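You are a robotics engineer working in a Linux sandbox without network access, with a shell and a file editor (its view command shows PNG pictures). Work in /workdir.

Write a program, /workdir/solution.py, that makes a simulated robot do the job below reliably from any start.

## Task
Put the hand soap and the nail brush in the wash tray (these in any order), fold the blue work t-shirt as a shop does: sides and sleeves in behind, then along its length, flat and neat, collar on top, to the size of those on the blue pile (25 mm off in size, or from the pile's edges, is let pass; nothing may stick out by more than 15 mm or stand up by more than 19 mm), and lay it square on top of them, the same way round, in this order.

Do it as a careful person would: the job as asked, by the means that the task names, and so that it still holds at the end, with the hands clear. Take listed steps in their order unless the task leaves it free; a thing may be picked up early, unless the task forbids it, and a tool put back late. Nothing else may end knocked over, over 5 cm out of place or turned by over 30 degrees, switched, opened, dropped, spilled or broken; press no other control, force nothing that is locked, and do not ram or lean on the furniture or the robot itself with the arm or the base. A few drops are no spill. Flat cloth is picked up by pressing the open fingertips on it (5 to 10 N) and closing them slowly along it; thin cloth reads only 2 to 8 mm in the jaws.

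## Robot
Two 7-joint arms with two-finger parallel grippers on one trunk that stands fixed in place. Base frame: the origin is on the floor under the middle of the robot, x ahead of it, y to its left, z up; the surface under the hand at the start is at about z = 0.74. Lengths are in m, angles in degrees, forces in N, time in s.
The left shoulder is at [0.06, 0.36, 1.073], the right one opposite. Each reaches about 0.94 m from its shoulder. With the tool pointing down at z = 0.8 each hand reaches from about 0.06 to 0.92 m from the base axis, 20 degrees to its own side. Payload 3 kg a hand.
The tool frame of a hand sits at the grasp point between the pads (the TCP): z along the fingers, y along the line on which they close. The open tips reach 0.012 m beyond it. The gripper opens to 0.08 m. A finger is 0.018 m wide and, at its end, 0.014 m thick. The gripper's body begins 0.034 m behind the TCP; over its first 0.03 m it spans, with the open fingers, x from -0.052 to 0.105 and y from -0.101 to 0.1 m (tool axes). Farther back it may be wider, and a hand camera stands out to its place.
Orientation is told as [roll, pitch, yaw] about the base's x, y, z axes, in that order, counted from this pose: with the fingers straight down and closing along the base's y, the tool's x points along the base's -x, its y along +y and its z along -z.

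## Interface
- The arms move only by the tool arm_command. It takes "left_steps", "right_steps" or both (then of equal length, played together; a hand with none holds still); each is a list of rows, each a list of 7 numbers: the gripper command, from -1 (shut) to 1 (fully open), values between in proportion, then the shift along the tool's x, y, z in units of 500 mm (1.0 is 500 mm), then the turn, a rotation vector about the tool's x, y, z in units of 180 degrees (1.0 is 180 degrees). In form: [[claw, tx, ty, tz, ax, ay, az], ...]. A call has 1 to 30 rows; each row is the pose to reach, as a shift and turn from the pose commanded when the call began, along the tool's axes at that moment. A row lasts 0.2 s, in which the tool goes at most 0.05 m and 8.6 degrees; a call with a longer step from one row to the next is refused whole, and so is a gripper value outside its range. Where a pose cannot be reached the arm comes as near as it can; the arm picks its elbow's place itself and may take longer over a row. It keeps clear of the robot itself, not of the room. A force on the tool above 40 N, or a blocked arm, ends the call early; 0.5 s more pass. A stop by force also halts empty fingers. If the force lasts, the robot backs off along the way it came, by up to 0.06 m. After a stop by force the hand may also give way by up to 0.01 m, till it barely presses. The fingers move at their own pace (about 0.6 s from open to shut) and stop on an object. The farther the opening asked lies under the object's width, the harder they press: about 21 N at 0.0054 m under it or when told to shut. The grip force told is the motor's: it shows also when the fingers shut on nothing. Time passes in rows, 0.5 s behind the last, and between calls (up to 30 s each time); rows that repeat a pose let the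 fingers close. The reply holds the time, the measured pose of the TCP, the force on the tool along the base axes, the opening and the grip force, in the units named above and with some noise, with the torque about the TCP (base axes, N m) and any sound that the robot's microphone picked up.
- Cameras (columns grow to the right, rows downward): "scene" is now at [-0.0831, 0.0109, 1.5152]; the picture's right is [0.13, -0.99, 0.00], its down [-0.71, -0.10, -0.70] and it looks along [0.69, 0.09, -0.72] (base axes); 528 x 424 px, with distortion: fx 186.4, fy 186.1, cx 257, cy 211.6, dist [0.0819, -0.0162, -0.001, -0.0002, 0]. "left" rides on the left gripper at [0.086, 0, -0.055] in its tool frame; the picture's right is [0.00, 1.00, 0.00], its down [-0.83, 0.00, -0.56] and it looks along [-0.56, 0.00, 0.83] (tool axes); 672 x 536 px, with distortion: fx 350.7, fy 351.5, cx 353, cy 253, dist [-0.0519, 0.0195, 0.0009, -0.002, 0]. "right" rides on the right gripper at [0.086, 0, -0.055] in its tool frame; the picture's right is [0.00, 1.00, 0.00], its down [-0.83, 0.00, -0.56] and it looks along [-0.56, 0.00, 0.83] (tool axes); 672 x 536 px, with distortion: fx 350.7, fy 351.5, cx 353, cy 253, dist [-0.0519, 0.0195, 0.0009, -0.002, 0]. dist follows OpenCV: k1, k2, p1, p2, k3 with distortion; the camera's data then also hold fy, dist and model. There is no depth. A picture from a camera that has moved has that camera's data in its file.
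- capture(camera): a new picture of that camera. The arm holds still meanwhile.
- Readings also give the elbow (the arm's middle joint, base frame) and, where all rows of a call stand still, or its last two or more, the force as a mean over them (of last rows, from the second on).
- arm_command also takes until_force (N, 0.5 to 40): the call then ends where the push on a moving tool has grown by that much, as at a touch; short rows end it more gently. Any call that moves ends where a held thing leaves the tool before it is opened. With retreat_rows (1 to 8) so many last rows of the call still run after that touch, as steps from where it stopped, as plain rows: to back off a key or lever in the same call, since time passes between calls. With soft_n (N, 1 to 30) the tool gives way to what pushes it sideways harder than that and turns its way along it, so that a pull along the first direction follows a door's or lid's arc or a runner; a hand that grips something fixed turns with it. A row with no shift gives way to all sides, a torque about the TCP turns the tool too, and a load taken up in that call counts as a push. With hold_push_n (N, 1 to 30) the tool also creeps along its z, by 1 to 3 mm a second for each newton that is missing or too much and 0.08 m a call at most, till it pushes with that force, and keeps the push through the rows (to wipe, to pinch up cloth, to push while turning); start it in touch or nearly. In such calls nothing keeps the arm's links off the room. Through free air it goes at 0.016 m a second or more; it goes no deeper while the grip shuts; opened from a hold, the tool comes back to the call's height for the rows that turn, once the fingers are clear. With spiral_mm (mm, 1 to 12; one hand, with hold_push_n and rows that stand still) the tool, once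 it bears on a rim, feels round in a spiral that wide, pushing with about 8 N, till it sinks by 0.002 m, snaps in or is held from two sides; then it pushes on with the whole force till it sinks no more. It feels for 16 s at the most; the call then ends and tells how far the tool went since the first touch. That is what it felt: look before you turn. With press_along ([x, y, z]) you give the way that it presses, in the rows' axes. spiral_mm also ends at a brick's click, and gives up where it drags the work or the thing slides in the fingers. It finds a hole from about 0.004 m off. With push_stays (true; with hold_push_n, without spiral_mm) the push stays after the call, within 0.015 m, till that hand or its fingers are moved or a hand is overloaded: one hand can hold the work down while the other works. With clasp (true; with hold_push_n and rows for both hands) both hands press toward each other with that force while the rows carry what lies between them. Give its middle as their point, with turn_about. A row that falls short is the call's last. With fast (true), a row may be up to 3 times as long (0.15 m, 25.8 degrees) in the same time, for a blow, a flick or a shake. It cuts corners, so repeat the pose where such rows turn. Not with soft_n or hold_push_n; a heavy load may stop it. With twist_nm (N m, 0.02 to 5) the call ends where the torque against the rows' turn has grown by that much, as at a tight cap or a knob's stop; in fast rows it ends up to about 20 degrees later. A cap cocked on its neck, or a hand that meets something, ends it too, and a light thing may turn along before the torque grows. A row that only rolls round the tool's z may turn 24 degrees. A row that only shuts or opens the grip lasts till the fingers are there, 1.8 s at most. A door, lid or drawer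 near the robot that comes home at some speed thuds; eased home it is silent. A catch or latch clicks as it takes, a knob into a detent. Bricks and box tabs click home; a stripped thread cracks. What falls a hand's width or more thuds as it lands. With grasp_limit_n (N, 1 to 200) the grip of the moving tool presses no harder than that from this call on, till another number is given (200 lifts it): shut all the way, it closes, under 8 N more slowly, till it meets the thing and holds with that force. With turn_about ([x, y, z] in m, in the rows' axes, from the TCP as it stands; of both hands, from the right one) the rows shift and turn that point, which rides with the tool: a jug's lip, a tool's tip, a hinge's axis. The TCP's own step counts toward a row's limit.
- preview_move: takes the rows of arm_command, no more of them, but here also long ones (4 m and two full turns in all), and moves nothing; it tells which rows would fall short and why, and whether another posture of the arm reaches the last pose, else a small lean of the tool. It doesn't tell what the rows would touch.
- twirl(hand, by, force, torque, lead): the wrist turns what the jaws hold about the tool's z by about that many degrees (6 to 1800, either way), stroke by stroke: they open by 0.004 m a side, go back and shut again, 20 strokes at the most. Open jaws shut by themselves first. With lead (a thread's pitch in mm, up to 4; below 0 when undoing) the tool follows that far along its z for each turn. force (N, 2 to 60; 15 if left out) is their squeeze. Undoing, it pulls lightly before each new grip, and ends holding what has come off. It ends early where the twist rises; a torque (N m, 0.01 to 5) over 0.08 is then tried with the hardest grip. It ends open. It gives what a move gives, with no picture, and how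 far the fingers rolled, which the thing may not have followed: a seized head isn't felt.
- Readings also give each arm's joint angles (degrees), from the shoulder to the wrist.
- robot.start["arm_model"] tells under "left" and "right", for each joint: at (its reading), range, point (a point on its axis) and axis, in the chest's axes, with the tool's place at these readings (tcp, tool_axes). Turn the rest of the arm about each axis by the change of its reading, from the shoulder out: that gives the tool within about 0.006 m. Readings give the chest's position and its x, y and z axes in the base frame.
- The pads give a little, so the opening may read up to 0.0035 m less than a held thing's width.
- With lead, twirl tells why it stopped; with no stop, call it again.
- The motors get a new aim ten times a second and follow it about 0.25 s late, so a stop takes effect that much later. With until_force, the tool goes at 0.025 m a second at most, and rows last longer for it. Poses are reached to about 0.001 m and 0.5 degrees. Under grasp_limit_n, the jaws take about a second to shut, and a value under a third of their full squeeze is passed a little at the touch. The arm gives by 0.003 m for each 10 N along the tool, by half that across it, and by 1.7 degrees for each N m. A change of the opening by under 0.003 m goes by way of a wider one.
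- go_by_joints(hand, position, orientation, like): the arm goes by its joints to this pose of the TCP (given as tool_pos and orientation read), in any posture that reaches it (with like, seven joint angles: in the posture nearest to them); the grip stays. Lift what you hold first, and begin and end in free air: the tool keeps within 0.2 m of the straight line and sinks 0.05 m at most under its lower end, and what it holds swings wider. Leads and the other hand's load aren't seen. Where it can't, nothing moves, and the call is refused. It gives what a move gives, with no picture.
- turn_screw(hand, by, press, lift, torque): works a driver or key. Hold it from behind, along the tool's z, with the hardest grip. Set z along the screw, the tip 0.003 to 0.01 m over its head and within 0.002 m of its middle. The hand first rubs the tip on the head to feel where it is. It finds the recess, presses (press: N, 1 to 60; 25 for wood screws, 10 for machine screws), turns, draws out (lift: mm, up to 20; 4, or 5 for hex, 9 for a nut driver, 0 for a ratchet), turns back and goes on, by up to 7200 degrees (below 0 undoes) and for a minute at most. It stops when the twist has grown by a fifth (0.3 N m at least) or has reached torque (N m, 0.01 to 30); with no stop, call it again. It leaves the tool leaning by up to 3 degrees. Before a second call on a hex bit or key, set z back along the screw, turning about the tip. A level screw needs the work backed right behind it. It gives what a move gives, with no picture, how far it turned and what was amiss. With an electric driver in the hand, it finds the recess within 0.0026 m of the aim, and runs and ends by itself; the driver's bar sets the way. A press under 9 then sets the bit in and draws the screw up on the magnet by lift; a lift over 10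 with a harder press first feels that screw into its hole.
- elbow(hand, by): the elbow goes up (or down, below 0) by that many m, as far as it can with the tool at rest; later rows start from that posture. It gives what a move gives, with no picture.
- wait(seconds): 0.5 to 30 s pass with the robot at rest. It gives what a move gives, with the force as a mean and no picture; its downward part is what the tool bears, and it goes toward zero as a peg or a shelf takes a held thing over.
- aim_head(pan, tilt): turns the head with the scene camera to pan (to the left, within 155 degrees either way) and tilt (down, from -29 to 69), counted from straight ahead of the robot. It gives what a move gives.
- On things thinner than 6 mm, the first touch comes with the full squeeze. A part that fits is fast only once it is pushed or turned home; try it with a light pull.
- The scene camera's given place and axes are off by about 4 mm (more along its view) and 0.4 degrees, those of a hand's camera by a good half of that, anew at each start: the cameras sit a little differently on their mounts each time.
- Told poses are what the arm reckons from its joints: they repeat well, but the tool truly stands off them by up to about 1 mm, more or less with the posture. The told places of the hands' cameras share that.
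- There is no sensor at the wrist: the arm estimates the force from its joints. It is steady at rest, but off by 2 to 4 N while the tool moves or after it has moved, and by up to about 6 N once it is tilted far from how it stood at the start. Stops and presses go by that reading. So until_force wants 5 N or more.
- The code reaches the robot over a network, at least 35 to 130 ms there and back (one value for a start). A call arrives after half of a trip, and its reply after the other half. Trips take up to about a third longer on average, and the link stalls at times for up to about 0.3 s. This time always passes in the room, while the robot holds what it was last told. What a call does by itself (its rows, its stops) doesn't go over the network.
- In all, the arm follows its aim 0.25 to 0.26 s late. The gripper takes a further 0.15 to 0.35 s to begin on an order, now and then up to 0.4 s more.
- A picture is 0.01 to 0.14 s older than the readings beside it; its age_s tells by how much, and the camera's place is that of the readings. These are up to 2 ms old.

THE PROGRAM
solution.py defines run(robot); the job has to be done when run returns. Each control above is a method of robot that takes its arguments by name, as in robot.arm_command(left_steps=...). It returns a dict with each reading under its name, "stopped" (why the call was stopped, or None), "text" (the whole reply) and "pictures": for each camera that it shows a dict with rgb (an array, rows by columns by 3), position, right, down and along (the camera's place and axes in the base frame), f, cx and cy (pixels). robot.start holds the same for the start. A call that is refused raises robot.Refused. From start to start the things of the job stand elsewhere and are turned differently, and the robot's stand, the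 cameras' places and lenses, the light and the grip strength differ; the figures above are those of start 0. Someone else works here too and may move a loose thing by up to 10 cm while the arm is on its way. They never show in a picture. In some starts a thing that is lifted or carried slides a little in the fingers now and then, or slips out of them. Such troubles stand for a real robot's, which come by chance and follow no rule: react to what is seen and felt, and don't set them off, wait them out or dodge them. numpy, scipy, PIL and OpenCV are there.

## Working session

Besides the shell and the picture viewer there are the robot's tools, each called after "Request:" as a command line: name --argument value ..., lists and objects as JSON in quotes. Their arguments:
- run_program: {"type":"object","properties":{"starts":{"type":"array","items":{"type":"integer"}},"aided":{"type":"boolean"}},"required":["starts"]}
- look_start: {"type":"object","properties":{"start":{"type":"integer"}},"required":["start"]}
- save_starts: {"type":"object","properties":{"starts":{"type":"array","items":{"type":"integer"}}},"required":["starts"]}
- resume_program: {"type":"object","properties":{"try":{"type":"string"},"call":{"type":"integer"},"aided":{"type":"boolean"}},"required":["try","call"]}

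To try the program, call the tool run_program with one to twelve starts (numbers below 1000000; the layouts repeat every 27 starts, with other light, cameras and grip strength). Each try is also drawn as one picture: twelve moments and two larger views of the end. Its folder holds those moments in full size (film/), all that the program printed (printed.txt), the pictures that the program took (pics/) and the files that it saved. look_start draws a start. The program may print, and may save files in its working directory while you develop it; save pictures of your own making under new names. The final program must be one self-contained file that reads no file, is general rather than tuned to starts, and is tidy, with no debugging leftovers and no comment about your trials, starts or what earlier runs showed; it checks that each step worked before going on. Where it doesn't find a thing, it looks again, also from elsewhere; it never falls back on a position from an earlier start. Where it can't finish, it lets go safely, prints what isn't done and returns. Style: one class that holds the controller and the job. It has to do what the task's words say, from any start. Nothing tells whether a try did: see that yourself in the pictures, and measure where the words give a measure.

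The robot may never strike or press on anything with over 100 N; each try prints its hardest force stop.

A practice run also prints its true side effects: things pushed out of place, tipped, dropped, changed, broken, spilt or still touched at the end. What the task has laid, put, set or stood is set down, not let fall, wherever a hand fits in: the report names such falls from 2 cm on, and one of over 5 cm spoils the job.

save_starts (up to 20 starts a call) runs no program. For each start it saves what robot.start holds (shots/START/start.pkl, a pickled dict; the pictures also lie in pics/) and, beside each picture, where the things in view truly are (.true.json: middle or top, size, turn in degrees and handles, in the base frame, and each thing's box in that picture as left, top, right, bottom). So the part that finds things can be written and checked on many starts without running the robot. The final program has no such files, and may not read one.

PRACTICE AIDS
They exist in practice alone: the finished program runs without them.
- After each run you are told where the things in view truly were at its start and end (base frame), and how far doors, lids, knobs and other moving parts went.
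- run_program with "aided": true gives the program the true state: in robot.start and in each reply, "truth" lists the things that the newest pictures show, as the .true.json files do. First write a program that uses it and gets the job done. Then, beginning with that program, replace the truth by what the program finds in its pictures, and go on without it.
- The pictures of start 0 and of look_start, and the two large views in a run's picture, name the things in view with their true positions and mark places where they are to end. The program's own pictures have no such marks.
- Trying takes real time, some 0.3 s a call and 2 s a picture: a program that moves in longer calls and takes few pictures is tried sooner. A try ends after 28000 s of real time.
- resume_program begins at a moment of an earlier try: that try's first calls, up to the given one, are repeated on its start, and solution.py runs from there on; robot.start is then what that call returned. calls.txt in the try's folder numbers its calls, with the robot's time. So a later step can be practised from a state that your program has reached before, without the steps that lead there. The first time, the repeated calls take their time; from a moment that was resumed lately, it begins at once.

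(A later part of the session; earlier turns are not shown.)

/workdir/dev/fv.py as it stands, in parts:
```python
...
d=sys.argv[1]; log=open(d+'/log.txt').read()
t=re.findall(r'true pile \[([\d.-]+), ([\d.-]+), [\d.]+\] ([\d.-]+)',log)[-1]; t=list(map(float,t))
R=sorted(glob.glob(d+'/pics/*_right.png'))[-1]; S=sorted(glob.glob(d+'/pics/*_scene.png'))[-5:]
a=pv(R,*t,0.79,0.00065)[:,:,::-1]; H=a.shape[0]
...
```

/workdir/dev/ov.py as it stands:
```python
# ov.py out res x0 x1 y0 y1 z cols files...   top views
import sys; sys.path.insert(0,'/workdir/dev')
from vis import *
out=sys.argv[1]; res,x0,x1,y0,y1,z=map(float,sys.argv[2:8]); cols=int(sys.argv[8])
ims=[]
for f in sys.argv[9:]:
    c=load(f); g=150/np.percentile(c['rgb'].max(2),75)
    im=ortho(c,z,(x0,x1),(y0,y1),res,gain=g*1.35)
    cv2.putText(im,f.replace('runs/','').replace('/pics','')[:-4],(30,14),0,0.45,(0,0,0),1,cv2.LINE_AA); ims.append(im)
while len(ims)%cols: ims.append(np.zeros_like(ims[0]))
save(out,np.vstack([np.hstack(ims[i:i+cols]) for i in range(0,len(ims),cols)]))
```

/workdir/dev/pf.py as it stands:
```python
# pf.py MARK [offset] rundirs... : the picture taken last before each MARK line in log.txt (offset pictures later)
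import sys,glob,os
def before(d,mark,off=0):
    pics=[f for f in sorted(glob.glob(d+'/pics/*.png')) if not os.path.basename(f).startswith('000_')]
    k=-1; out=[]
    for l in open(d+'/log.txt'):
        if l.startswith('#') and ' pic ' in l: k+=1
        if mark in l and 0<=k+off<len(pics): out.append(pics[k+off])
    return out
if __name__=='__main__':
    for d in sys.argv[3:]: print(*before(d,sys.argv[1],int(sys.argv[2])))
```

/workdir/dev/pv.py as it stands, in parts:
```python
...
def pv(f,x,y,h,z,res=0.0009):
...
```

View /workdir/tmp/a.png

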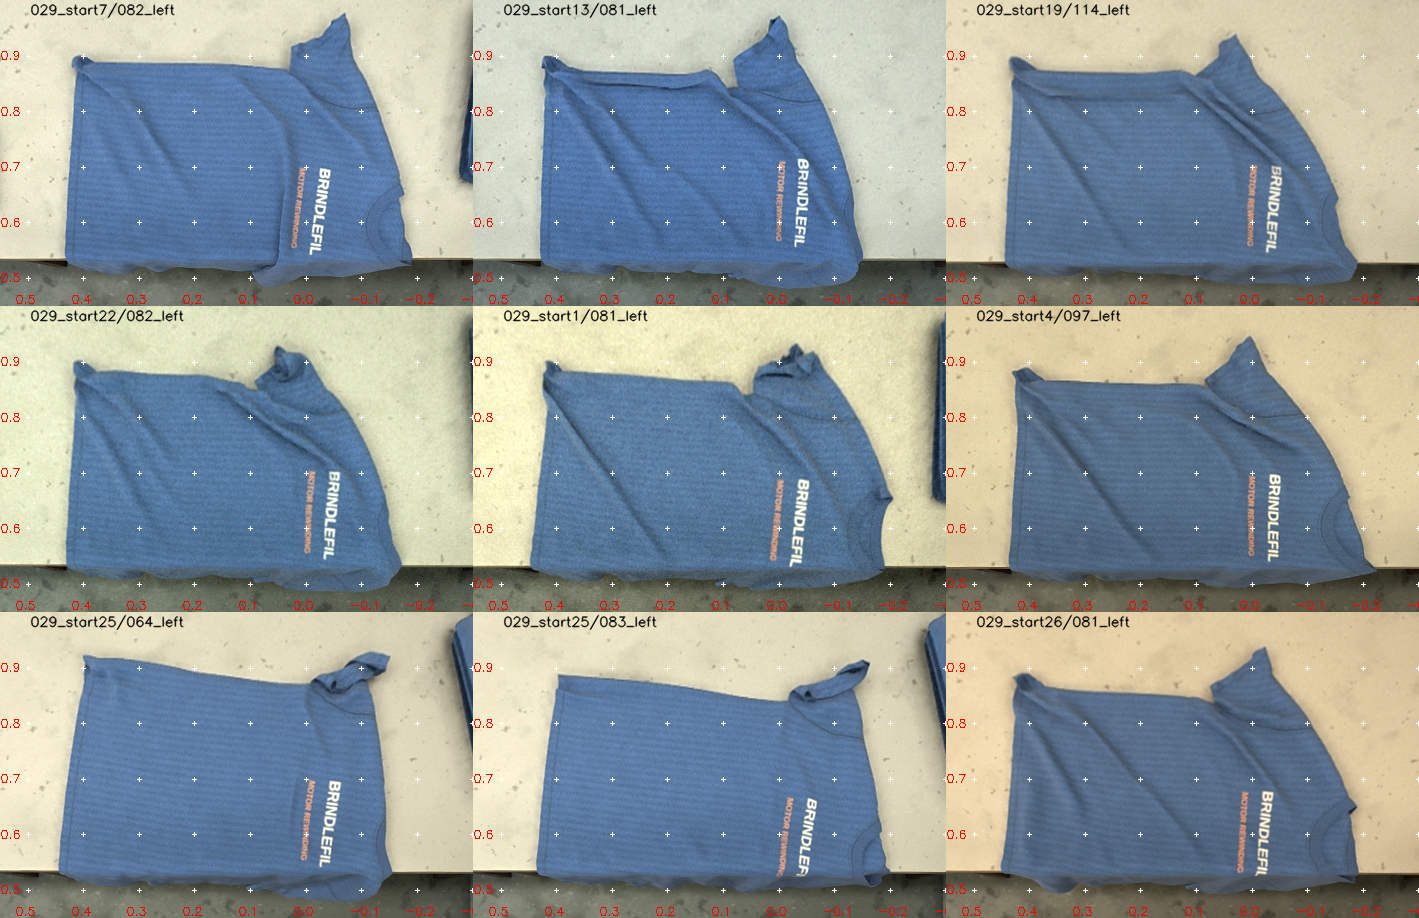

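```bash
cd /workdir; for s in 13 25 7; do echo == $s; awk '/take_from_heap>take_sleeve/{p=1} /FOLDLINE/{if(p) exit} p' runs/029_start$s/log.txt | cut -c1-150 | grep -v " q " ; done | head -150; python - <<'EOF'
import sys; sys.path.insert(0,'/workdir/dev')
from pf import before
import cv2, numpy as np
rows=[]
for s in (13,22,25,7):
    d=f'/workdir/runs/029_start{s}'
    fs=[before(d,'FOLDLINE',k)[0] for k in (-3,-2,-1)]
    rows.append(np.hstack([cv2.resize(np.clip(cv2.imread(f)[40:400,90:450]*1.3,0,255).astype(np.uint8),(400,400),interpolation=cv2.INTER_CUBIC) for f in fs]))
cv2.imwrite('/workdir/tmp/a.png',np.vstack(rows))
EOF
```

```text
== 13
#46 t=90.5 r=162 take_from_heap>take_sleeve  
      r [ 0.792 -0.014  0.793] [136.   5.   3.] op 0.0494 F [-0.1, 0.4, 1.8] 
#47 t=93.3 r=242 take_sleeve>grip  
      r [ 0.792 -0.014  0.793] [136.   5.   3.] op 0.0024 F [-0.3, 0.4, 0.8] 
#48 t=94.5 r=276 take_from_heap>take_sleeve  
      r [ 0.792 -0.044  0.833] [136.   5.   3.] op 0.0024 F [1.1, 0.6, 0.3] 
#49 t=96.9 r=331 spread_shirt>take_from_heap  
      r [ 0.77  -0.16   0.889] [180.  -0.  -0.] op 0.0024 F [0.0, 0.0, 0.0] 
      l [0.74  0.175 0.88 ] [-0. -0.  0.] op 0.0797 F [-0.1, 0.2, -0.3] 
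#50 t=97.7 r=345 take_from_heap>take_hem_corner  
      l [0.74  0.175 0.879] [-0. -0.  0.] op 0.0797 F [0.0, 0.0, -0.5] 
#51 pic left {'own_corners': [[0.737, 0.15, 0.75], [0.764, 0.064, 0.741], [0.823, 0.102, 0.741], [0.758, -0.136, 0.871]], 'neck': [0.764, 0.008, 0.779
      true pile [0.869, -0.472, 0.769] -3.0
#52 t=99.7 r=382 take_hem_corner>pinch  
      l [0.745 0.133 0.772] [-0. -0.  0.] op 0.0557 F [0.2, 0.5, 0.6] 
#53 t=100.9 r=410 take_hem_corner>pinch  
      l [0.745 0.133 0.759] [-0.  0. -0.] op 0.0554 F [-0.1, 2.2, 8.4] 
#54 t=103.2 r=463 pinch>grip  
      l [0.745 0.132 0.759] [0. 0. 0.] op 0.0036 F [0.8, 0.0, 6.1] 
#55 t=107.2 r=534 lead>sweep  
      l [0.55  0.358 1.3  ] [ 0. -0. -0.] op 0.0036 F [-0.1, -3.4, -0.9] 
      r [ 0.548 -0.158  1.41 ] [180.  -0.  -0.] op 0.0024 F [0.8, 3.1, -0.8] 
#56 pic scene {'own_corners': [[0.563, 0.359, 1.293], [0.529, 0.351, 0.88], [0.533, -0.078, 0.74], [0.545, -0.132, 1.398]], 'neck': [0.6, -0.041, 1.06
#57 t=110.6 r=575 lead>sweep  
      l [0.459 0.249 0.979] [ 0. -0.  0.] op 0.0036 F [0.4, -4.3, -0.5] 
      r [ 0.459 -0.289  1.   ] [180.  -0.  -0.] op 0.0024 F [-1.2, 4.9, -0.8] 
#58 pic scene {'own_corners': [[0.471, 0.25, 0.973], [0.45, 0.291, 0.562], [0.453, -0.121, 0.354], [0.455, -0.262, 0.99]], 'neck': [0.5, -0.158, 0.667
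#59 t=114.7 r=629 lead>sweep  
      l [0.868 0.408 0.765] [-0.  8.  0.] op 0.0038 F [-2.0, -4.3, -0.1] 
      r [ 0.888 -0.129  0.768] [180.  25.   7.] op 0.0024 F [-0.2, 2.7, 0.1] 
#60 pic scene {'own_corners': [[0.882, 0.409, 0.761], [0.529, 0.419, 0.658], [0.494, -0.061, 0.502], [0.892, -0.106, 0.763]], 'neck': [0.587, -0.078, 
      true pile [0.869, -0.472, 0.769] -3.0
#61 t=116.3 r=651 let_go>grip  
      l [0.868 0.41  0.766] [-0.  8.  1.] op 0.0398 F [-1.4, 0.3, -0.2] 
      r [ 0.889 -0.131  0.766] [180.  25.   7.] op 0.0403 F [0.8, 0.2, 2.0] 
#62 t=118.1 r=668 lay_open>let_go  
      l [0.869 0.45  0.856] [-0.  8.  1.] op 0.0398 F [0.1, -0.1, -0.2] 
      r [ 0.889 -0.17   0.856] [180.  25.   7.] op 0.0403 F [0.3, 0.3, 0.5] 
#63 t=124.1 r=674 spread_shirt>find_shirt  
      l [0.55  0.149 1.249] [0. 0. 0.] op 0.0797 F [0.0, 0.3, -1.1] 
      r [ 0.55 -0.5   1.25] [-0. -0.  0.] op 0.0799 F [-0.1, -0.1, -0.6] 
#64 pic left {'own_corners': [[0.884, 0.427, 0.75], [0.53, 0.421, 0.653], [0.498, -0.054, 0.494], [0.937, 0.016, 0.741]], 'neck': [0.577, -0.074, 0.74
== 25
#33 t=68.0 r=130 take_from_heap>take_sleeve  
      r [0.792 0.092 0.795] [134.  20.  13.] op 0.0502 F [1.7, 0.5, 1.5] 
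#34 t=70.0 r=195 take_sleeve>grip  
      r [0.793 0.092 0.794] [134.  20.  12.] op 0.003 F [0.9, 0.8, 0.7] 
#35 t=71.2 r=229 take_from_heap>take_sleeve  
      r [0.792 0.062 0.834] [134.  20.  12.] op 0.003 F [1.2, 1.6, 1.4] 
#36 t=73.8 r=295 spread_shirt>take_from_heap  
      r [ 0.768 -0.053  0.89 ] [180.  -0.   0.] op 0.003 F [0.5, 0.5, 1.3] 
      l [0.744 0.282 0.879] [-0.  0.  0.] op 0.0802 F [0.9, 2.0, 1.3] 
#37 t=74.6 r=313 take_from_heap>take_hem_corner  
      l [0.744 0.283 0.879] [0. 0. 0.] op 0.0802 F [0.5, 2.2, 0.9] 
#38 pic left {'own_corners': [[0.738, 0.25, 0.75], [0.764, 0.164, 0.741], [0.823, 0.202, 0.741], [0.756, -0.043, 0.875]], 'neck': [0.763, 0.111, 0.775
      true pile [0.85, -0.417, 0.769] 14.0
#39 t=76.6 r=362 take_hem_corner>pinch  
      l [0.744 0.235 0.772] [0. 0. 0.] op 0.0559 F [-0.1, 0.9, 0.3] 
#40 t=77.8 r=391 take_hem_corner>pinch  
      l [0.745 0.235 0.76 ] [-0.  0. -0.] op 0.0559 F [-1.3, 0.3, 7.6]  OFF [ 0.002  0.     0.004 -0.     0.2   -0.2  ]
#41 t=79.2 r=429 pinch>grip  
      l [0.744 0.235 0.759] [-0.  0. -0.] op 0.0034 F [1.0, -0.6, 6.9] 
#42 t=83.3 r=503 lead>sweep  
      l [0.55  0.358 1.3  ] [-0. -0.  0.] op 0.0034 F [-0.3, -1.9, 1.1] 
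      r [ 0.549 -0.159  1.41 ] [180.  -0.   0.] op 0.003 F [1.1, 3.9, -0.6] 
#43 pic scene {'own_corners': [[0.571, 0.372, 1.291], [0.504, 0.384, 0.9], [0.553, -0.056, 0.741], [0.537, -0.15, 1.396]], 'neck': [0.575, -0.049, 1.0
#44 t=86.6 r=544 lead>sweep  
      l [0.459 0.249 0.98 ] [-0.  0.  0.] op 0.0034 F [-0.1, -2.5, 0.0] 
      r [ 0.458 -0.289  1.   ] [180.  -0.   0.] op 0.003 F [1.0, 4.7, 0.6] 
#45 pic scene {'own_corners': [[0.481, 0.262, 0.97], [0.466, 0.289, 0.58], [0.445, -0.094, 0.341], [0.447, -0.281, 0.988]], 'neck': [0.492, -0.174, 0.
#46 t=90.7 r=597 lead>sweep  
      l [0.868 0.408 0.766] [-0.  8.  0.] op 0.0034 F [0.0, -3.9, 0.6] 
      r [ 0.889 -0.128  0.769] [180.  25.   7.] op 0.003 F [0.9, 3.6, 2.1] 
#47 pic scene {'own_corners': [[0.89, 0.421, 0.761], [0.532, 0.429, 0.662], [0.492, -0.036, 0.484], [0.883, -0.119, 0.754]], 'neck': [0.575, -0.09, 0.
      true pile [0.85, -0.417, 0.769] 14.0
#48 t=92.2 r=618 let_go>grip  
      l [0.868 0.41  0.765] [-0.  8.  0.] op 0.0403 F [-0.1, 0.6, 0.2] 
      r [ 0.889 -0.13   0.767] [180.  25.   7.] op 0.0403 F [1.7, 0.4, 0.8] 
#49 t=94.0 r=637 lay_open>let_go  
      l [0.868 0.451 0.855] [-0.  8.  0.] op 0.0403 F [1.2, 1.0, -0.4] 
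      r [ 0.888 -0.171  0.857] [180.  25.   7.] op 0.0403 F [0.6, 0.8, 2.0] 
#50 t=99.9 r=646 spread_shirt>find_shirt  
      l [0.551 0.149 1.25 ] [0. 0. 0.] op 0.0802 F [1.2, 0.7, 0.7] 
      r [ 0.55 -0.5   1.25] [-0. -0.  0.] op 0.0802 F [1.5, 1.0, 0.3] 
#51 pic left {'own_corners': [[0.91, 0.394, 0.754], [0.533, 0.429, 0.661], [0.499, -0.035, 0.478], [0.886, -0.105, 0.772]], 'neck': [0.57, -0.093, 0.7
== 7
#46 t=90.3 r=162 take_from_heap>take_sleeve  
      r [ 0.792 -0.013  0.794] [136.   5.   2.] op 0.05 F [-1.0, 0.1, 0.6] 
#47 t=95.9 r=306 take_sleeve>grip  
      r [ 0.792 -0.013  0.794] [136.   5.   2.] op 0.003 F [-0.8, -0.6, -0.3] 
#48 t=97.0 r=329 take_from_heap>take_sleeve  
      r [ 0.793 -0.043  0.833] [136.   5.   2.] op 0.003 F [-0.8, 1.0, -2.3] 
#49 t=99.6 r=380 spread_shirt>take_from_heap  
      r [ 0.772 -0.158  0.89 ] [180.  -0.  -0.] op 0.003 F [-1.2, 1.0, -0.1] 
      l [0.739 0.175 0.881] [-0.  0. -0.] op 0.08 F [0.9, 0.6, 2.3] 
#50 t=100.3 r=395 take_from_heap>take_hem_corner  
      l [0.739 0.176 0.881] [-0.  0. -0.] op 0.08 F [1.0, 0.3, 2.4] 
#51 pic left {'own_corners': [[0.737, 0.15, 0.75], [0.764, 0.064, 0.741], [0.823, 0.102, 0.741], [0.755, -0.137, 0.862]], 'neck': [0.764, 0.008, 0.779
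      true pile [0.831, -0.421, 0.769] -6.0
#52 t=102.3 r=440 take_hem_corner>pinch  
      l [0.743 0.134 0.773] [-0.  0. -0.] op 0.056 F [-0.3, 0.2, 2.5] 
#53 t=103.5 r=463 take_hem_corner>pinch  
      l [0.744 0.134 0.761] [-0.  0. -1.] op 0.056 F [1.4, -0.8, 7.9]  OFF [-0.    -0.001  0.005 -0.401  0.196 -0.501]
#54 t=104.8 r=492 pinch>grip  
      l [0.744 0.133 0.76 ] [-0.  0. -0.] op 0.0042 F [2.3, -2.1, 7.5]  OFF [-0.    -0.002  0.004 -0.     0.1   -0.4  ]
#55 t=108.8 r=559 lead>sweep  
      l [0.549 0.362 1.299] [-0.  0. -0.] op 0.0042 F [1.0, -3.6, -1.0] 
      r [ 0.55  -0.157  1.411] [180.  -0.   0.] op 0.0034 F [-0.9, 3.5, -2.5] 
#56 pic scene {'own_corners': [[0.569, 0.364, 1.29], [0.513, 0.376, 0.892], [0.55, -0.011, 0.741], [0.542, -0.132, 1.397]], 'neck': [0.629, -0.137, 1.
#57 t=112.1 r=599 lead>sweep  
      l [0.458 0.251 0.981] [-0.  0. -0.] op 0.0042 F [1.1, -4.2, 0.5] 
      r [ 0.46  -0.288  1.002] [180.  -0.   0.] op 0.0036 F [-0.3, 4.6, -0.5] 
#58 pic scene {'own_corners': [[0.478, 0.253, 0.972], [0.44, 0.309, 0.577], [0.45, -0.099, 0.344], [0.452, -0.265, 0.993]], 'neck': [0.485, -0.233, 0.
#59 t=116.3 r=654 lead>sweep  
      l [0.868 0.408 0.765] [0. 8. 0.] op 0.0042 F [-1.1, -4.8, 1.5] 
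      r [ 0.889 -0.128  0.769] [180.  25.   7.] op 0.0036 F [-1.3, 2.7, 1.2] 
#60 pic scene {'own_corners': [[0.889, 0.411, 0.759], [0.534, 0.428, 0.657], [0.5, 0.005, 0.481], [0.885, -0.105, 0.761]], 'neck': [0.579, -0.164, 0.7
      true pile [0.831, -0.421, 0.769] -6.0
#61 t=117.6 r=669 let_go>grip  
      l [0.869 0.409 0.765] [0. 8. 0.] op 0.0401 F [0.6, -1.3, 0.7] 
      r [ 0.889 -0.129  0.766] [180.  25.   7.] op 0.0395 F [-0.3, 0.9, 0.8] 
#62 t=119.3 r=682 lay_open>let_go  
      l [0.869 0.45  0.854] [0. 8. 0.] op 0.0401 F [0.5, -0.6, 1.2] 
      r [ 0.889 -0.17   0.856] [180.  25.   7.] op 0.0395 F [-1.0, -0.4, -0.5] 
#63 t=125.3 r=690 spread_shirt>find_shirt  
      l [0.549 0.153 1.25 ] [-0.  0. -0.] op 0.08 F [1.1, -1.0, -0.4] 
      r [ 0.552 -0.499  1.251] [ 0. -0. -0.] op 0.0796 F [-0.5, 0.9, -1.0] 
#64 pic left {'own_corners': [[0.891, 0.424, 0.748], [0.532, 0.428, 0.654], [0.505, 0.001, 0.476], [0.933, -0.042, 0.741]], 'neck': [0.58, -0.164, 0.7
```

View /workdir/tmp/a.png

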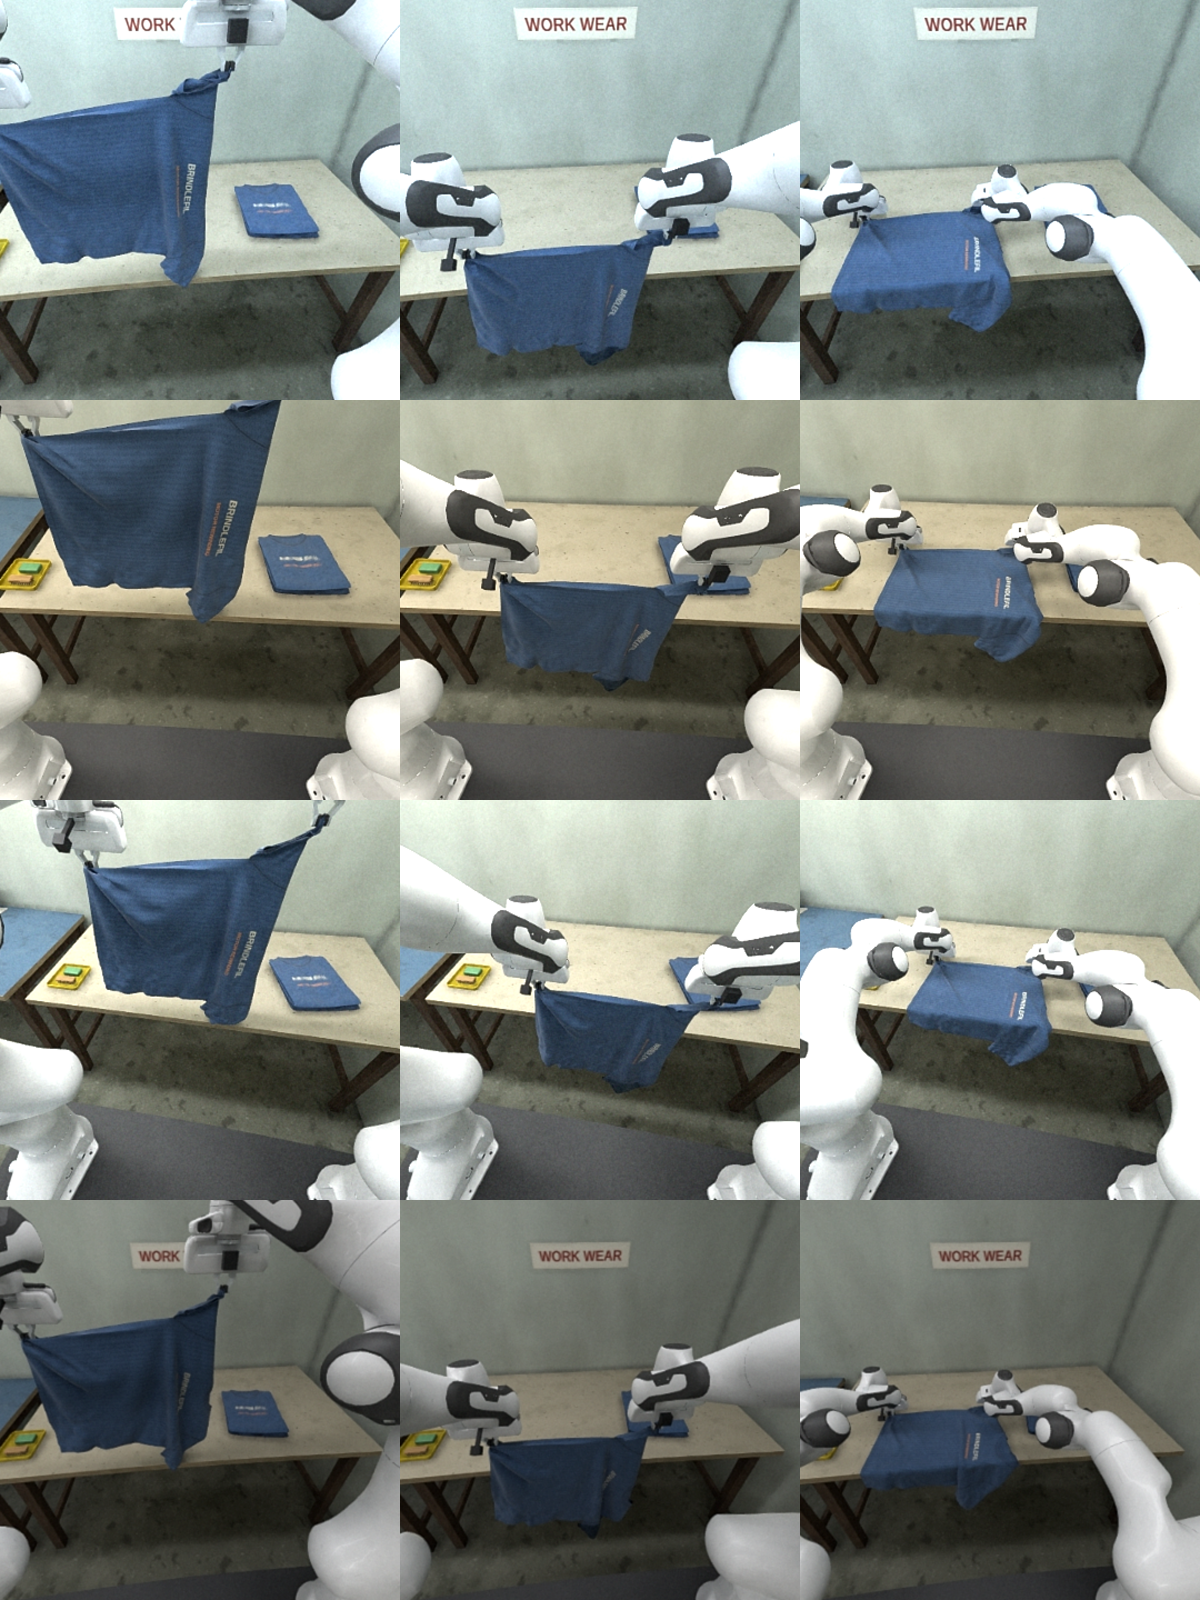

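```bash
cd /workdir; fs=$(python dev/pf.py STRIP 0 runs/029_start{1,4,25,26}); python dev/ov.py tmp/a.png 0.0012 0.48 0.9 -0.22 0.68 0.748 2 $fs; cat > dev/fin.py <<'EOF'
# fin.py rundirs : view after the lay (MISFIT) and at the end, in the pile's frame; low side view
import sys,glob,re; sys.path.insert(0,'/workdir/dev')
from pv import *
from pf import before
def truth_at(d,f):
    pics=[x for x in sorted(glob.glob(d+'/pics/*.png')) if '/000_' not in x]; k=-1; t=None
    for l in open(d+'/log.txt'):
        if l.startswith('#') and ' pic ' in l:
            k+=1
            if k>pics.index(f): break
        m=re.search(r'true pile \[([\d.-]+), ([\d.-]+), [\d.]+\] ([\d.-]+)',l)
        if m: t=list(map(float,m.groups()))
    return t
cols=[]
for d in sys.argv[1:]:
    a=before(d,'MISFIT')
    if not a: continue
    b=sorted(glob.glob(d+'/pics/*_right.png'))[-1]; c=sorted(glob.glob(d+'/pics/*_left.png'))[-1]
    ims=[pv(f,*truth_at(d,f),0.79,0.0011)[:,:,::-1] for f in (a[-1],b)]
    s=cv2.imread(c); s=cv2.resize(np.clip(s[60:380,130:580]*1.3,0,255).astype(np.uint8),(ims[0].shape[1],284))
    cols.append(np.vstack(ims+[s]))
cv2.imwrite('/workdir/tmp/b.png',np.hstack(cols))
EOF
python dev/fin.py runs/029_start{1,4,25,26}; for s in 1 4 25 26; do grep -B3 MISFIT runs/029_start$s/log.txt | grep -o "top_z.*"; tail -4 runs/029_start$s/log.txt | grep -o "top_z.*"; done
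```

```text
top_z': 0.827}
top_z': 0.826}
top_z': 0.825}
top_z': 0.826}
top_z': 0.824}
top_z': 0.824}
top_z': 0.822}
top_z': 0.821}
```

View /workdir/tmp/a.png

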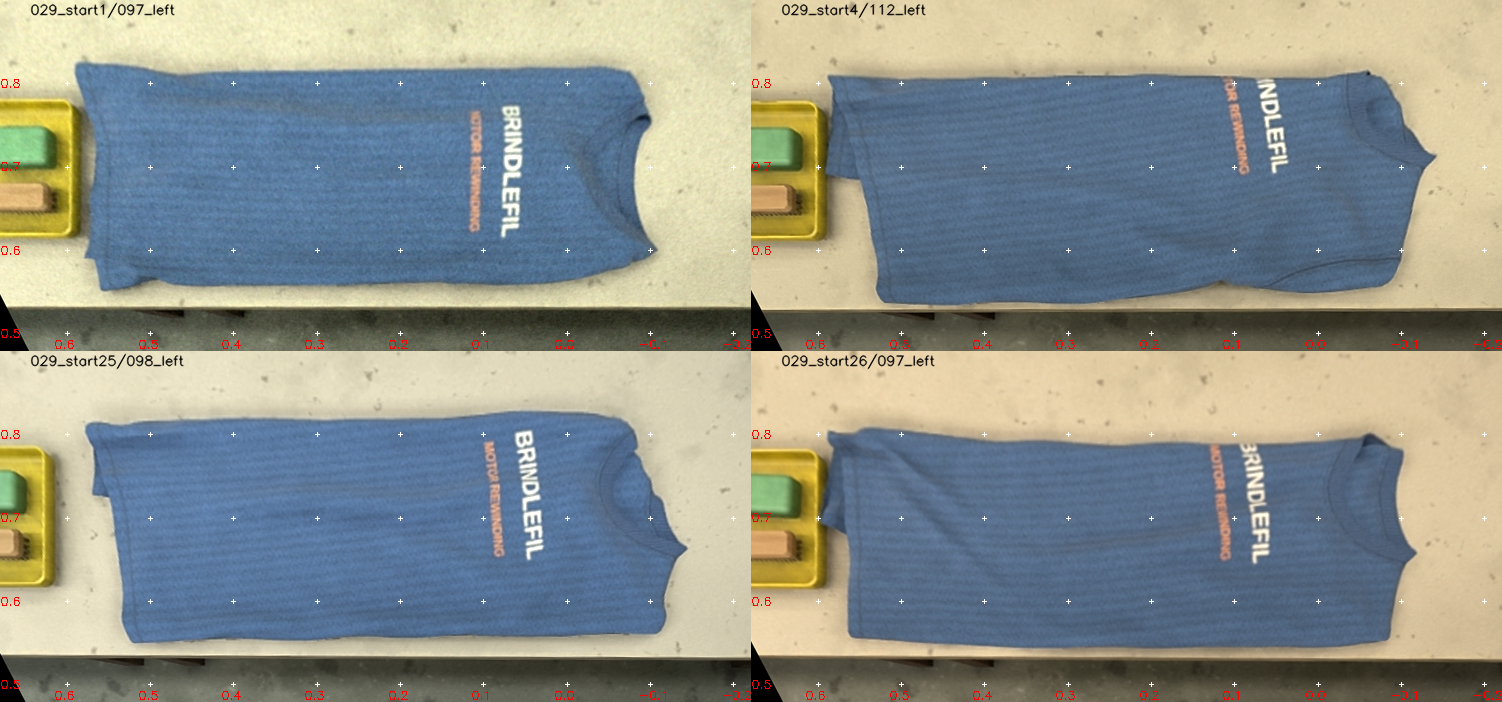

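View /workdir/tmp/b.png

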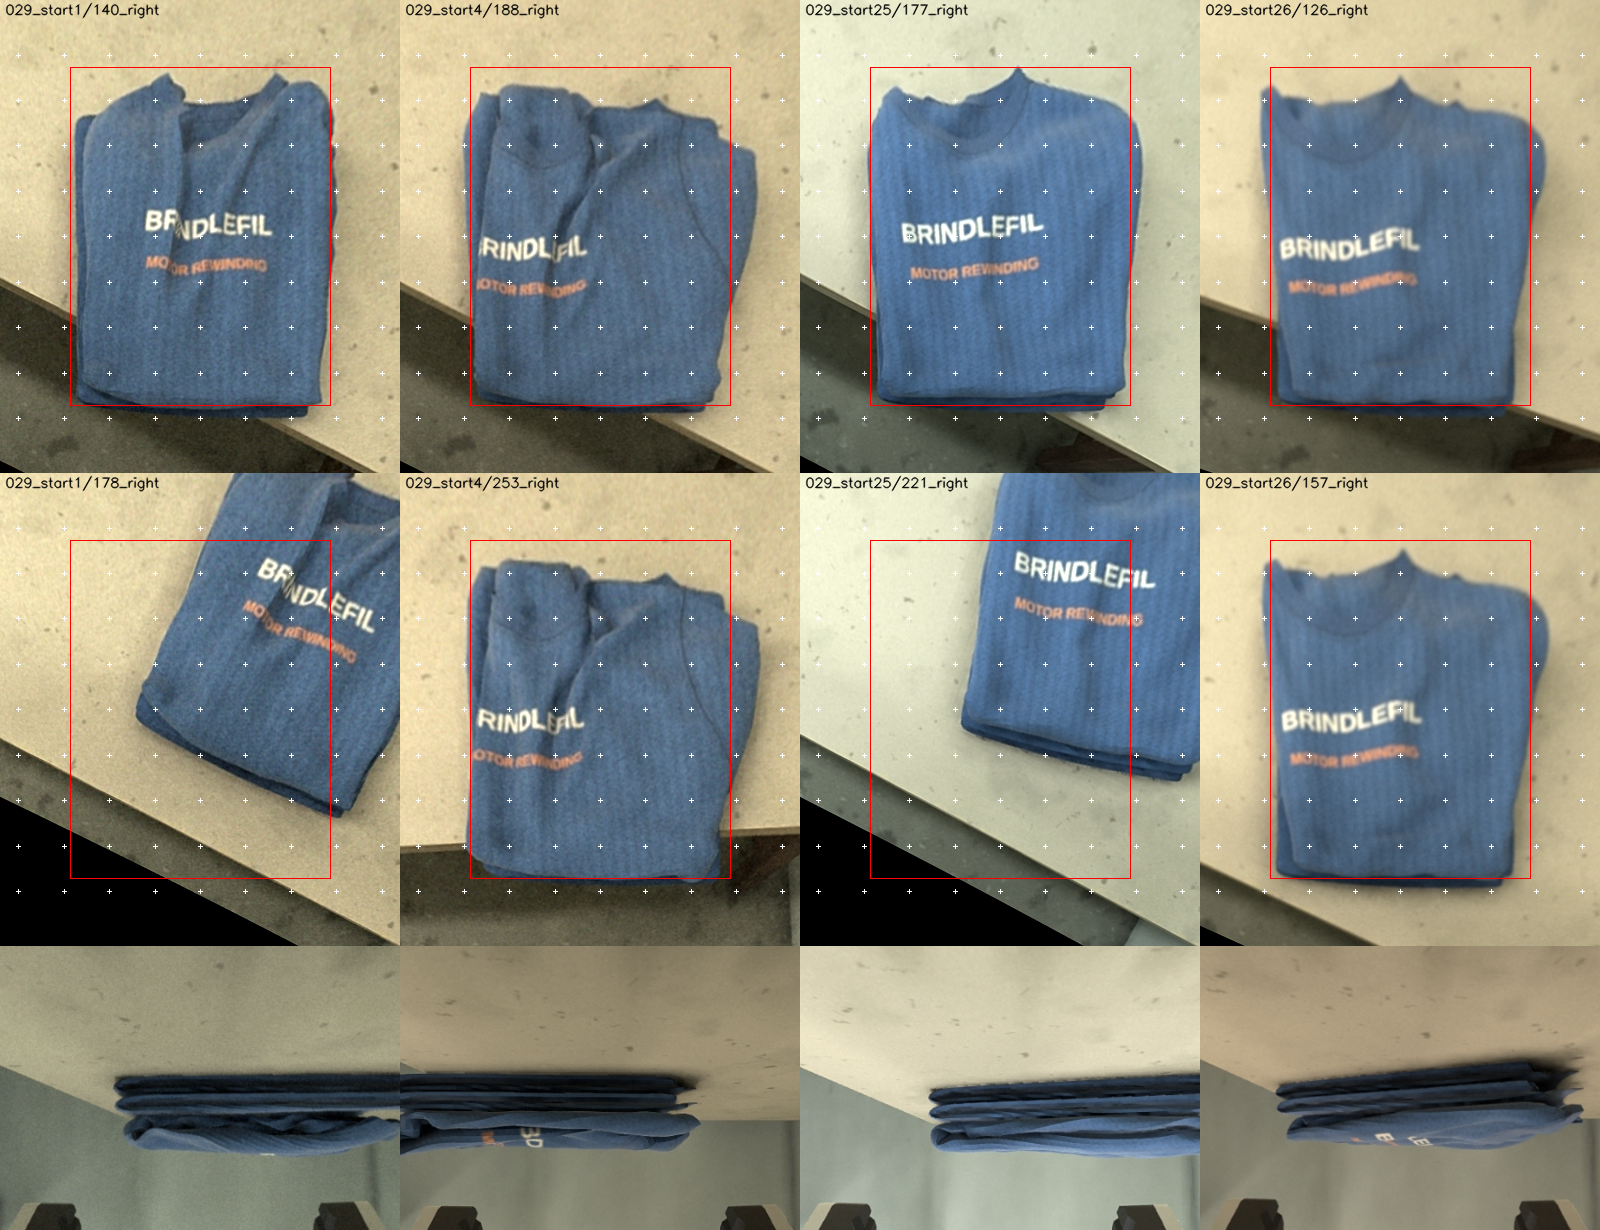

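```bash
cd /workdir; ls runs/013_start17; awk '/take_sleeve|take_from/{p=1} p' runs/013_start17/log.txt | cut -c1-260 | grep -v " q " | head -60; ls dev; cat dev/e4.py | head -60
```

```text
calls.txt
film
film.png
log.txt
pics
printed.txt
solution.py
#33 t=67.7 r=100 guarded>take_from_heap  
      l [0.689 0.345 0.939] [ 0. -0. -0.] op 0.0799 F [-0.5, -0.2, -0.2] 
      r [ 0.72  -0.119  0.941] [207.  -0.  -0.] op 0.0799 F [-0.2, -2.1, 0.9] 
#34 t=69.9 r=105 take_from_heap>take_sleeve  
      r [ 0.79  -0.001  0.788] [208.   5.   3.] op 0.05 F [0.6, -0.4, 1.0] 
#35 t=87.0 r=351 take_from_heap>take_sleeve  
      r [ 0.79  -0.002  0.788] [208.   5.   3.] op 0.004 F [2.2, 0.0, 0.1] 
#36 t=88.2 r=371 take_from_heap>take_sleeve  
      r [ 0.789 -0.031  0.828] [208.   5.   3.] op 0.004 F [2.1, -1.5, -1.7] 
#37 t=90.2 r=413 guarded>take_from_heap  
      r [ 0.771 -0.158  0.891] [180.  -0.   0.] op 0.004 F [1.5, -1.0, 1.7] 
#38 t=92.4 r=461 take_from_heap>take_hem_corner  
      l [0.738 0.175 0.879] [ 0. -0. -0.] op 0.0799 F [-1.7, 0.2, 0.3] 
#39 pic left {'own_corners': [[0.74, 0.149, 0.751], [0.764, 0.064, 0.741], [0.823, 0.102, 0.741], [0.786, -0.155, 0.881]], 'neck': [0.763, 0.011, 0.776], 'top_z': 0.901}
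#40 t=94.5 r=513 take_hem_corner>pinch  
      l [0.746 0.129 0.768] [ 0. -0. -0.] op 0.056 F [0.5, 0.0, 1.9] 
#41 t=95.7 r=533 take_hem_corner>pinch  
      l [0.746 0.128 0.76 ] [-0. -0. -1.] op 0.056 F [-0.1, 0.2, 7.0]  OFF [ 0.    -0.003  0.004 -0.1   -0.001 -0.6  ]
#42 t=103.3 r=677 take_hem_corner>pinch {'hold_push_n': 7} 
      l [0.747 0.127 0.759] [-0. -0. -0.] op 0.0052 F [0.4, -1.4, 7.0] 
#43 t=107.4 r=717 lay_open>lead  
      l [0.547 0.358 1.296] [ 0.  0. -0.] op 0.0049 F [0.2, -4.5, -0.6]  OFF [-0.003 -0.002 -0.004  0.1    0.2   -0.1  ]
      r [ 0.549 -0.159  1.411] [180.  -0.   0.] op 0.0043 F [0.3, 1.0, -0.7] 
#44 t=111.1 r=744 lay_open>lead  
      l [0.458 0.247 0.98 ] [0. 0. 0.] op 0.005 F [-0.1, -4.0, -0.1] 
      r [ 0.459 -0.288  1.001] [180.   0.   0.] op 0.0038 F [0.6, 0.8, -0.2] 
#45 t=115.1 r=775 lay_open>lead  
      l [0.867 0.407 0.766] [-0.  6.  0.] op 0.005 F [-1.8, -4.4, 0.3] 
      r [ 0.889 -0.128  0.771] [180.  25.   7.] op 0.0038 F [-1.0, 0.9, 2.6]  OFF [ 0.001  0.002  0.005 -0.291  0.055  0.122]
#46 t=117.1 r=789 let_go>grip  
      l [0.868 0.407 0.766] [-0.  6.  0.] op 0.04 F [-0.5, -0.2, -1.0] 
      r [ 0.89  -0.13   0.767] [180.  25.   7.] op 0.0398 F [0.0, -2.5, 2.6]  OFF [ 0.    -0.002 -0.004 -0.1    0.012 -0.044]
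#47 t=118.9 r=801 lay_open>let_go  
      l [0.868 0.449 0.855] [-0.  6.  1.] op 0.04 F [-0.1, -0.1, -0.7] 
      r [ 0.889 -0.17   0.857] [180.  25.   7.] op 0.0398 F [0.6, -1.9, -0.8] 
#48 t=124.9 r=806 find_shirt>survey  
      l [0.55  0.169 1.248] [0. 0. 0.] op 0.0799 F [0.1, 0.3, -1.6] 
      r [ 0.55  -0.48   1.251] [ 0. -0. -0.] op 0.0797 F [0.1, -1.6, 1.3] 
#49 pic left {'own_corners': [[0.9, 0.395, 0.752], [0.532, 0.434, 0.66], [0.521, -0.002, 0.466], [0.903, -0.14, 0.749]], 'neck': [0.577, -0.194, 0.742], 'top_z': 0.765}
#50 pic right {'own_corners': [[0.9, 0.395, 0.752], [0.532, 0.434, 0.66], [0.521, -0.002, 0.466], [0.903, -0.14, 0.749]], 'neck': [0.577, -0.194, 0.742], 'top_z': 0.765}
#51 t=128.6 r=811 guarded>fold_sides  
      l [0.812 0.389 0.904] [-10.  -0.  -0.] op 0.0799 F [-0.7, -1.2, 0.7] 
      r [ 0.705 -0.19   0.906] [80. -0. -0.] op 0.0797 F [0.6, -0.3, 1.1] 
#52 t=130.4 r=814 fold_sides>pinch  
      l [0.812 0.388 0.766] [-11.  -0.  -0.] op 0.045 F [-0.5, 0.5, 0.6] 
      r [ 0.705 -0.191  0.768] [79. -0. -0.] op 0.0446 F [-0.8, -2.1, 1.4] 
#53 t=131.6 r=819 fold_sides>pinch  
      l [0.812 0.388 0.755] [-11.  -0.  -0.] op 0.045 F [-0.2, -0.7, 0.3] 
      r [ 0.705 -0.191  0.756] [79. -0. -0.] op 0.0446 F [1.0, -1.1, 1.8] 
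#54 t=139.8 r=882 fold_sides>pinch {'hold_push_n': 7} 
      l [0.813 0.387 0.754] [-10.   0.  -0.] op 0.0072 F [1.1, -0.5, 6.4] 
      r [ 0.706 -0.19   0.754] [80. -0.  0.] op 0.0034 F [1.6, -0.5, 6.1] 
#55 t=143.7 r=919 fold_sides>lead  
      l [0.757 0.535 1.268] [-0. 12.  3.] op 0.0032 F [-1.2, -1.0, -0.9]  OFF [-0.    -0.002 -0.004 -0.378 -0.101  0.116]
      r [ 0.755 -0.038  1.268] [90. 20.  9.] op 0.0034 F [-0.2, -1.5, -1.8]  OFF [-0.002  0.002 -0.004  0.076  0.143 -0.473]
#56 t=145.5 r=933 fold_sides>tighten {'until_force': 5} 
      l [0.757 0.566 1.268] [-0. 12.  3.] op 0.0032 F [-1.4, -2.3, -1.4] 
      r [ 0.755 -0.068  1.266] [90. 20.  9.] op 0.0034 F [-0.4, 2.3, -0.4] 
#57 t=149.1 r=964 fold_sides>lead  
      l [0.517 0.59  1.027] [ 0. -0.  0.] op 0.0032 F [0.1, -1.2, -0.8] 
base.py
devjob.py
e1.py
e2.py
e3.py
e4.py
e5.py
e6.py
fin.py
full.py
fv.py
mk.sh
mk2.sh
mont.py
ov.py
pf.py
prep.py
pv.py
r1.py
r10.py
r11.py
r2.py
r3.py
r4.py
r5.py
r6.py
r7.py
r8.py
r9.py
t1.py
t2.py
vis.py
which.py

def drag(b, d, end, yl=0.36, span=0.535, shift=0.0):
    yr = yl - np.sqrt(span ** 2 - d ** 2)
    b.move(left=(V(0.46, yl - shift, 0.98), down(0)), right=(V(0.46, yr - shift, 0.98 + d), down(0)), step=0.05)
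    b.snap("scene")
    L, R = [], []
    for s, a, u in ((0.25, 70, 0.9), (0.25, 45, 0.7), (0.26, 25, 0.5), (0.29, 10, 0.3), (end - 0.53, 3, 0)):
        e = V(np.cos(np.radians(a)), 0, np.sin(np.radians(a)))
        pl = V(0.53, yl - shift * u, 0.748) + s * e; pr = V(0.53, yr - shift * u, 0.748) + (s + d) * e
        L.append((pl, fit("left", pl, 0))); R.append((pr, fit("right", pr, 0)))
    b.move(left=L, right=R, step=0.05)
    b.say("laid")
    pl, pr = b.cmd["left"][0], b.cmd["right"][0]
    b.move(left=[(None, None, 0.0)] * 3 + [(pl + V(0, 0.04, 0.0), None), (pl + V(-0.02, 0.04, 0.1), None), (V(0.55, 0.3, 1.25), down(0), 1)], right=[(None, None, 0.0)] * 3 + [(pr + V(0, -0.04, 0.0), None), (pr + V(-0.02, -0.04, 0.1), None), (V(0.55, -0.1, 1.25), down(0), 1)], step=0.05)
    b.snap("left", "x"); b.snap("right"); b.say("end")


def run(robot):
    b = Bot(robot)
    b.note(time.time())
    if b.s["clock"] > 74: drag(b, -0.06, 0.895)
    else: drag(b, 0.02, 0.87, shift=0.16)
```

```bash
cd /workdir; for s in 7 13 19 22 1 4 25 26; do echo == $s; awk '/take_hem_corner>pinch/{p=1} /FOLDLINE/{if(p) exit} p' runs/029_start$s/log.txt | grep " pic " | sed "s/.*own_corners': //; s/'//g" | cut -c1-170; done; ls runs/013_start17/film | head -20
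```

```text
== 7
[[0.569, 0.364, 1.29], [0.513, 0.376, 0.892], [0.55, -0.011, 0.741], [0.542, -0.132, 1.397]], neck: [0.629, -0.137, 1.032], top_z: 1.411}
[[0.478, 0.253, 0.972], [0.44, 0.309, 0.577], [0.45, -0.099, 0.344], [0.452, -0.265, 0.993]], neck: [0.485, -0.233, 0.626], top_z: 1.003}
[[0.889, 0.411, 0.759], [0.534, 0.428, 0.657], [0.5, 0.005, 0.481], [0.885, -0.105, 0.761]], neck: [0.579, -0.164, 0.742], top_z: 0.769}
[[0.891, 0.424, 0.748], [0.532, 0.428, 0.654], [0.505, 0.001, 0.476], [0.933, -0.042, 0.741]], neck: [0.58, -0.164, 0.742], top_z: 0.774}
== 13
[[0.563, 0.359, 1.293], [0.529, 0.351, 0.88], [0.533, -0.078, 0.74], [0.545, -0.132, 1.398]], neck: [0.6, -0.041, 1.063], top_z: 1.407}
[[0.471, 0.25, 0.973], [0.45, 0.291, 0.562], [0.453, -0.121, 0.354], [0.455, -0.262, 0.99]], neck: [0.5, -0.158, 0.667], top_z: 0.997}
[[0.882, 0.409, 0.761], [0.529, 0.419, 0.658], [0.494, -0.061, 0.502], [0.892, -0.106, 0.763]], neck: [0.587, -0.078, 0.742], top_z: 0.785}
[[0.884, 0.427, 0.75], [0.53, 0.421, 0.653], [0.498, -0.054, 0.494], [0.937, 0.016, 0.741]], neck: [0.577, -0.074, 0.742], top_z: 0.777}
== 19
[[0.571, 0.363, 1.299], [0.521, 0.364, 0.9], [0.565, -0.009, 0.744], [0.543, -0.136, 1.399]], neck: [0.615, -0.093, 1.042], top_z: 1.411}
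[[0.473, 0.253, 0.979], [0.43, 0.305, 0.583], [0.477, -0.112, 0.349], [0.448, -0.267, 0.99]], neck: [0.508, -0.194, 0.641], top_z: 1.002}
[[0.883, 0.41, 0.766], [0.53, 0.424, 0.659], [0.508, -0.046, 0.484], [0.881, -0.104, 0.76]], neck: [0.578, -0.13, 0.742], top_z: 0.775}
[[0.887, 0.432, 0.75], [0.529, 0.428, 0.651], [0.511, -0.051, 0.481], [0.896, 0.059, 0.741]], neck: [0.577, -0.128, 0.742], top_z: 0.768}
== 22
[[0.568, 0.356, 1.29], [0.508, 0.365, 0.899], [0.526, -0.057, 0.735], [0.534, -0.13, 1.391]], neck: [0.59, -0.076, 1.049], top_z: 1.41}
[[0.476, 0.247, 0.97], [0.433, 0.304, 0.582], [0.455, -0.111, 0.352], [0.446, -0.259, 0.984]], neck: [0.491, -0.181, 0.65], top_z: 1.0}
[[0.887, 0.405, 0.758], [0.527, 0.415, 0.661], [0.493, -0.056, 0.496], [0.883, -0.099, 0.76]], neck: [0.584, -0.105, 0.742], top_z: 0.769}
[[0.881, 0.404, 0.753], [0.531, 0.422, 0.648], [0.504, -0.051, 0.48], [0.904, 0.052, 0.741]], neck: [0.571, -0.1, 0.742], top_z: 0.777}
== 1
[[0.577, 0.371, 1.291], [0.514, 0.382, 0.899], [0.578, -0.057, 0.741], [0.553, -0.134, 1.392]], neck: [0.607, -0.159, 1.023], top_z: 1.405}
[[0.484, 0.261, 0.971], [0.446, 0.301, 0.582], [0.439, -0.101, 0.329], [0.461, -0.265, 0.988]], neck: [0.487, -0.267, 0.619], top_z: 0.996}
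[[0.895, 0.418, 0.759], [0.536, 0.431, 0.66], [0.5, -0.017, 0.471], [0.894, -0.105, 0.757]], neck: [0.571, -0.186, 0.742], top_z: 0.775}
[[0.898, 0.421, 0.75], [0.537, 0.438, 0.658], [0.504, -0.022, 0.464], [0.911, -0.04, 0.754]], neck: [0.575, -0.184, 0.742], top_z: 0.772}
== 4
[[0.572, 0.366, 1.295], [0.523, 0.37, 0.897], [0.571, -0.023, 0.741], [0.546, -0.129, 1.391]], neck: [0.624, -0.105, 1.04], top_z: 1.412}
[[0.476, 0.257, 0.976], [0.442, 0.307, 0.581], [0.466, -0.112, 0.343], [0.452, -0.26, 0.983]], neck: [0.503, -0.227, 0.632], top_z: 1.003}
[[0.887, 0.414, 0.764], [0.528, 0.42, 0.655], [0.511, -0.044, 0.476], [0.886, -0.099, 0.754]], neck: [0.584, -0.169, 0.742], top_z: 0.768}
[[0.882, 0.42, 0.744], [0.533, 0.424, 0.645], [0.517, -0.052, 0.472], [0.903, 0.028, 0.741]], neck: [0.59, -0.17, 0.742], top_z: 0.77}
== 25
[[0.571, 0.372, 1.291], [0.504, 0.384, 0.9], [0.553, -0.056, 0.741], [0.537, -0.15, 1.396]], neck: [0.575, -0.049, 1.044], top_z: 1.419}
[[0.481, 0.262, 0.97], [0.466, 0.289, 0.58], [0.445, -0.094, 0.341], [0.447, -0.281, 0.988]], neck: [0.492, -0.174, 0.645], top_z: 1.009}
[[0.89, 0.421, 0.761], [0.532, 0.429, 0.662], [0.492, -0.036, 0.484], [0.883, -0.119, 0.754]], neck: [0.575, -0.09, 0.742], top_z: 0.773}
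[[0.91, 0.394, 0.754], [0.533, 0.429, 0.661], [0.499, -0.035, 0.478], [0.886, -0.105, 0.772]], neck: [0.57, -0.093, 0.742], top_z: 0.777}
== 26
[[0.574, 0.364, 1.298], [0.53, 0.386, 0.898], [0.579, -0.042, 0.741], [0.548, -0.134, 1.399]], neck: [0.615, -0.097, 1.025], top_z: 1.407}
[[0.481, 0.254, 0.977], [0.475, 0.291, 0.581], [0.453, -0.092, 0.327], [0.456, -0.263, 0.987]], neck: [0.485, -0.251, 0.613], top_z: 0.997}
[[0.889, 0.414, 0.766], [0.541, 0.416, 0.664], [0.505, -0.011, 0.462], [0.887, -0.101, 0.759]], neck: [0.575, -0.195, 0.742], top_z: 0.768}
[[0.886, 0.422, 0.746], [0.542, 0.425, 0.65], [0.514, -0.021, 0.451], [0.902, -0.002, 0.741]], neck: [0.577, -0.189, 0.742], top_z: 0.769}
00_0s.png
01_13s.png
02_27s.png
03_38s.png
04_53s.png
05_67s.png
06_87s.png
07_103s.png
08_117s.png
09_132s.png
10_149s.png
11_161s.png
```

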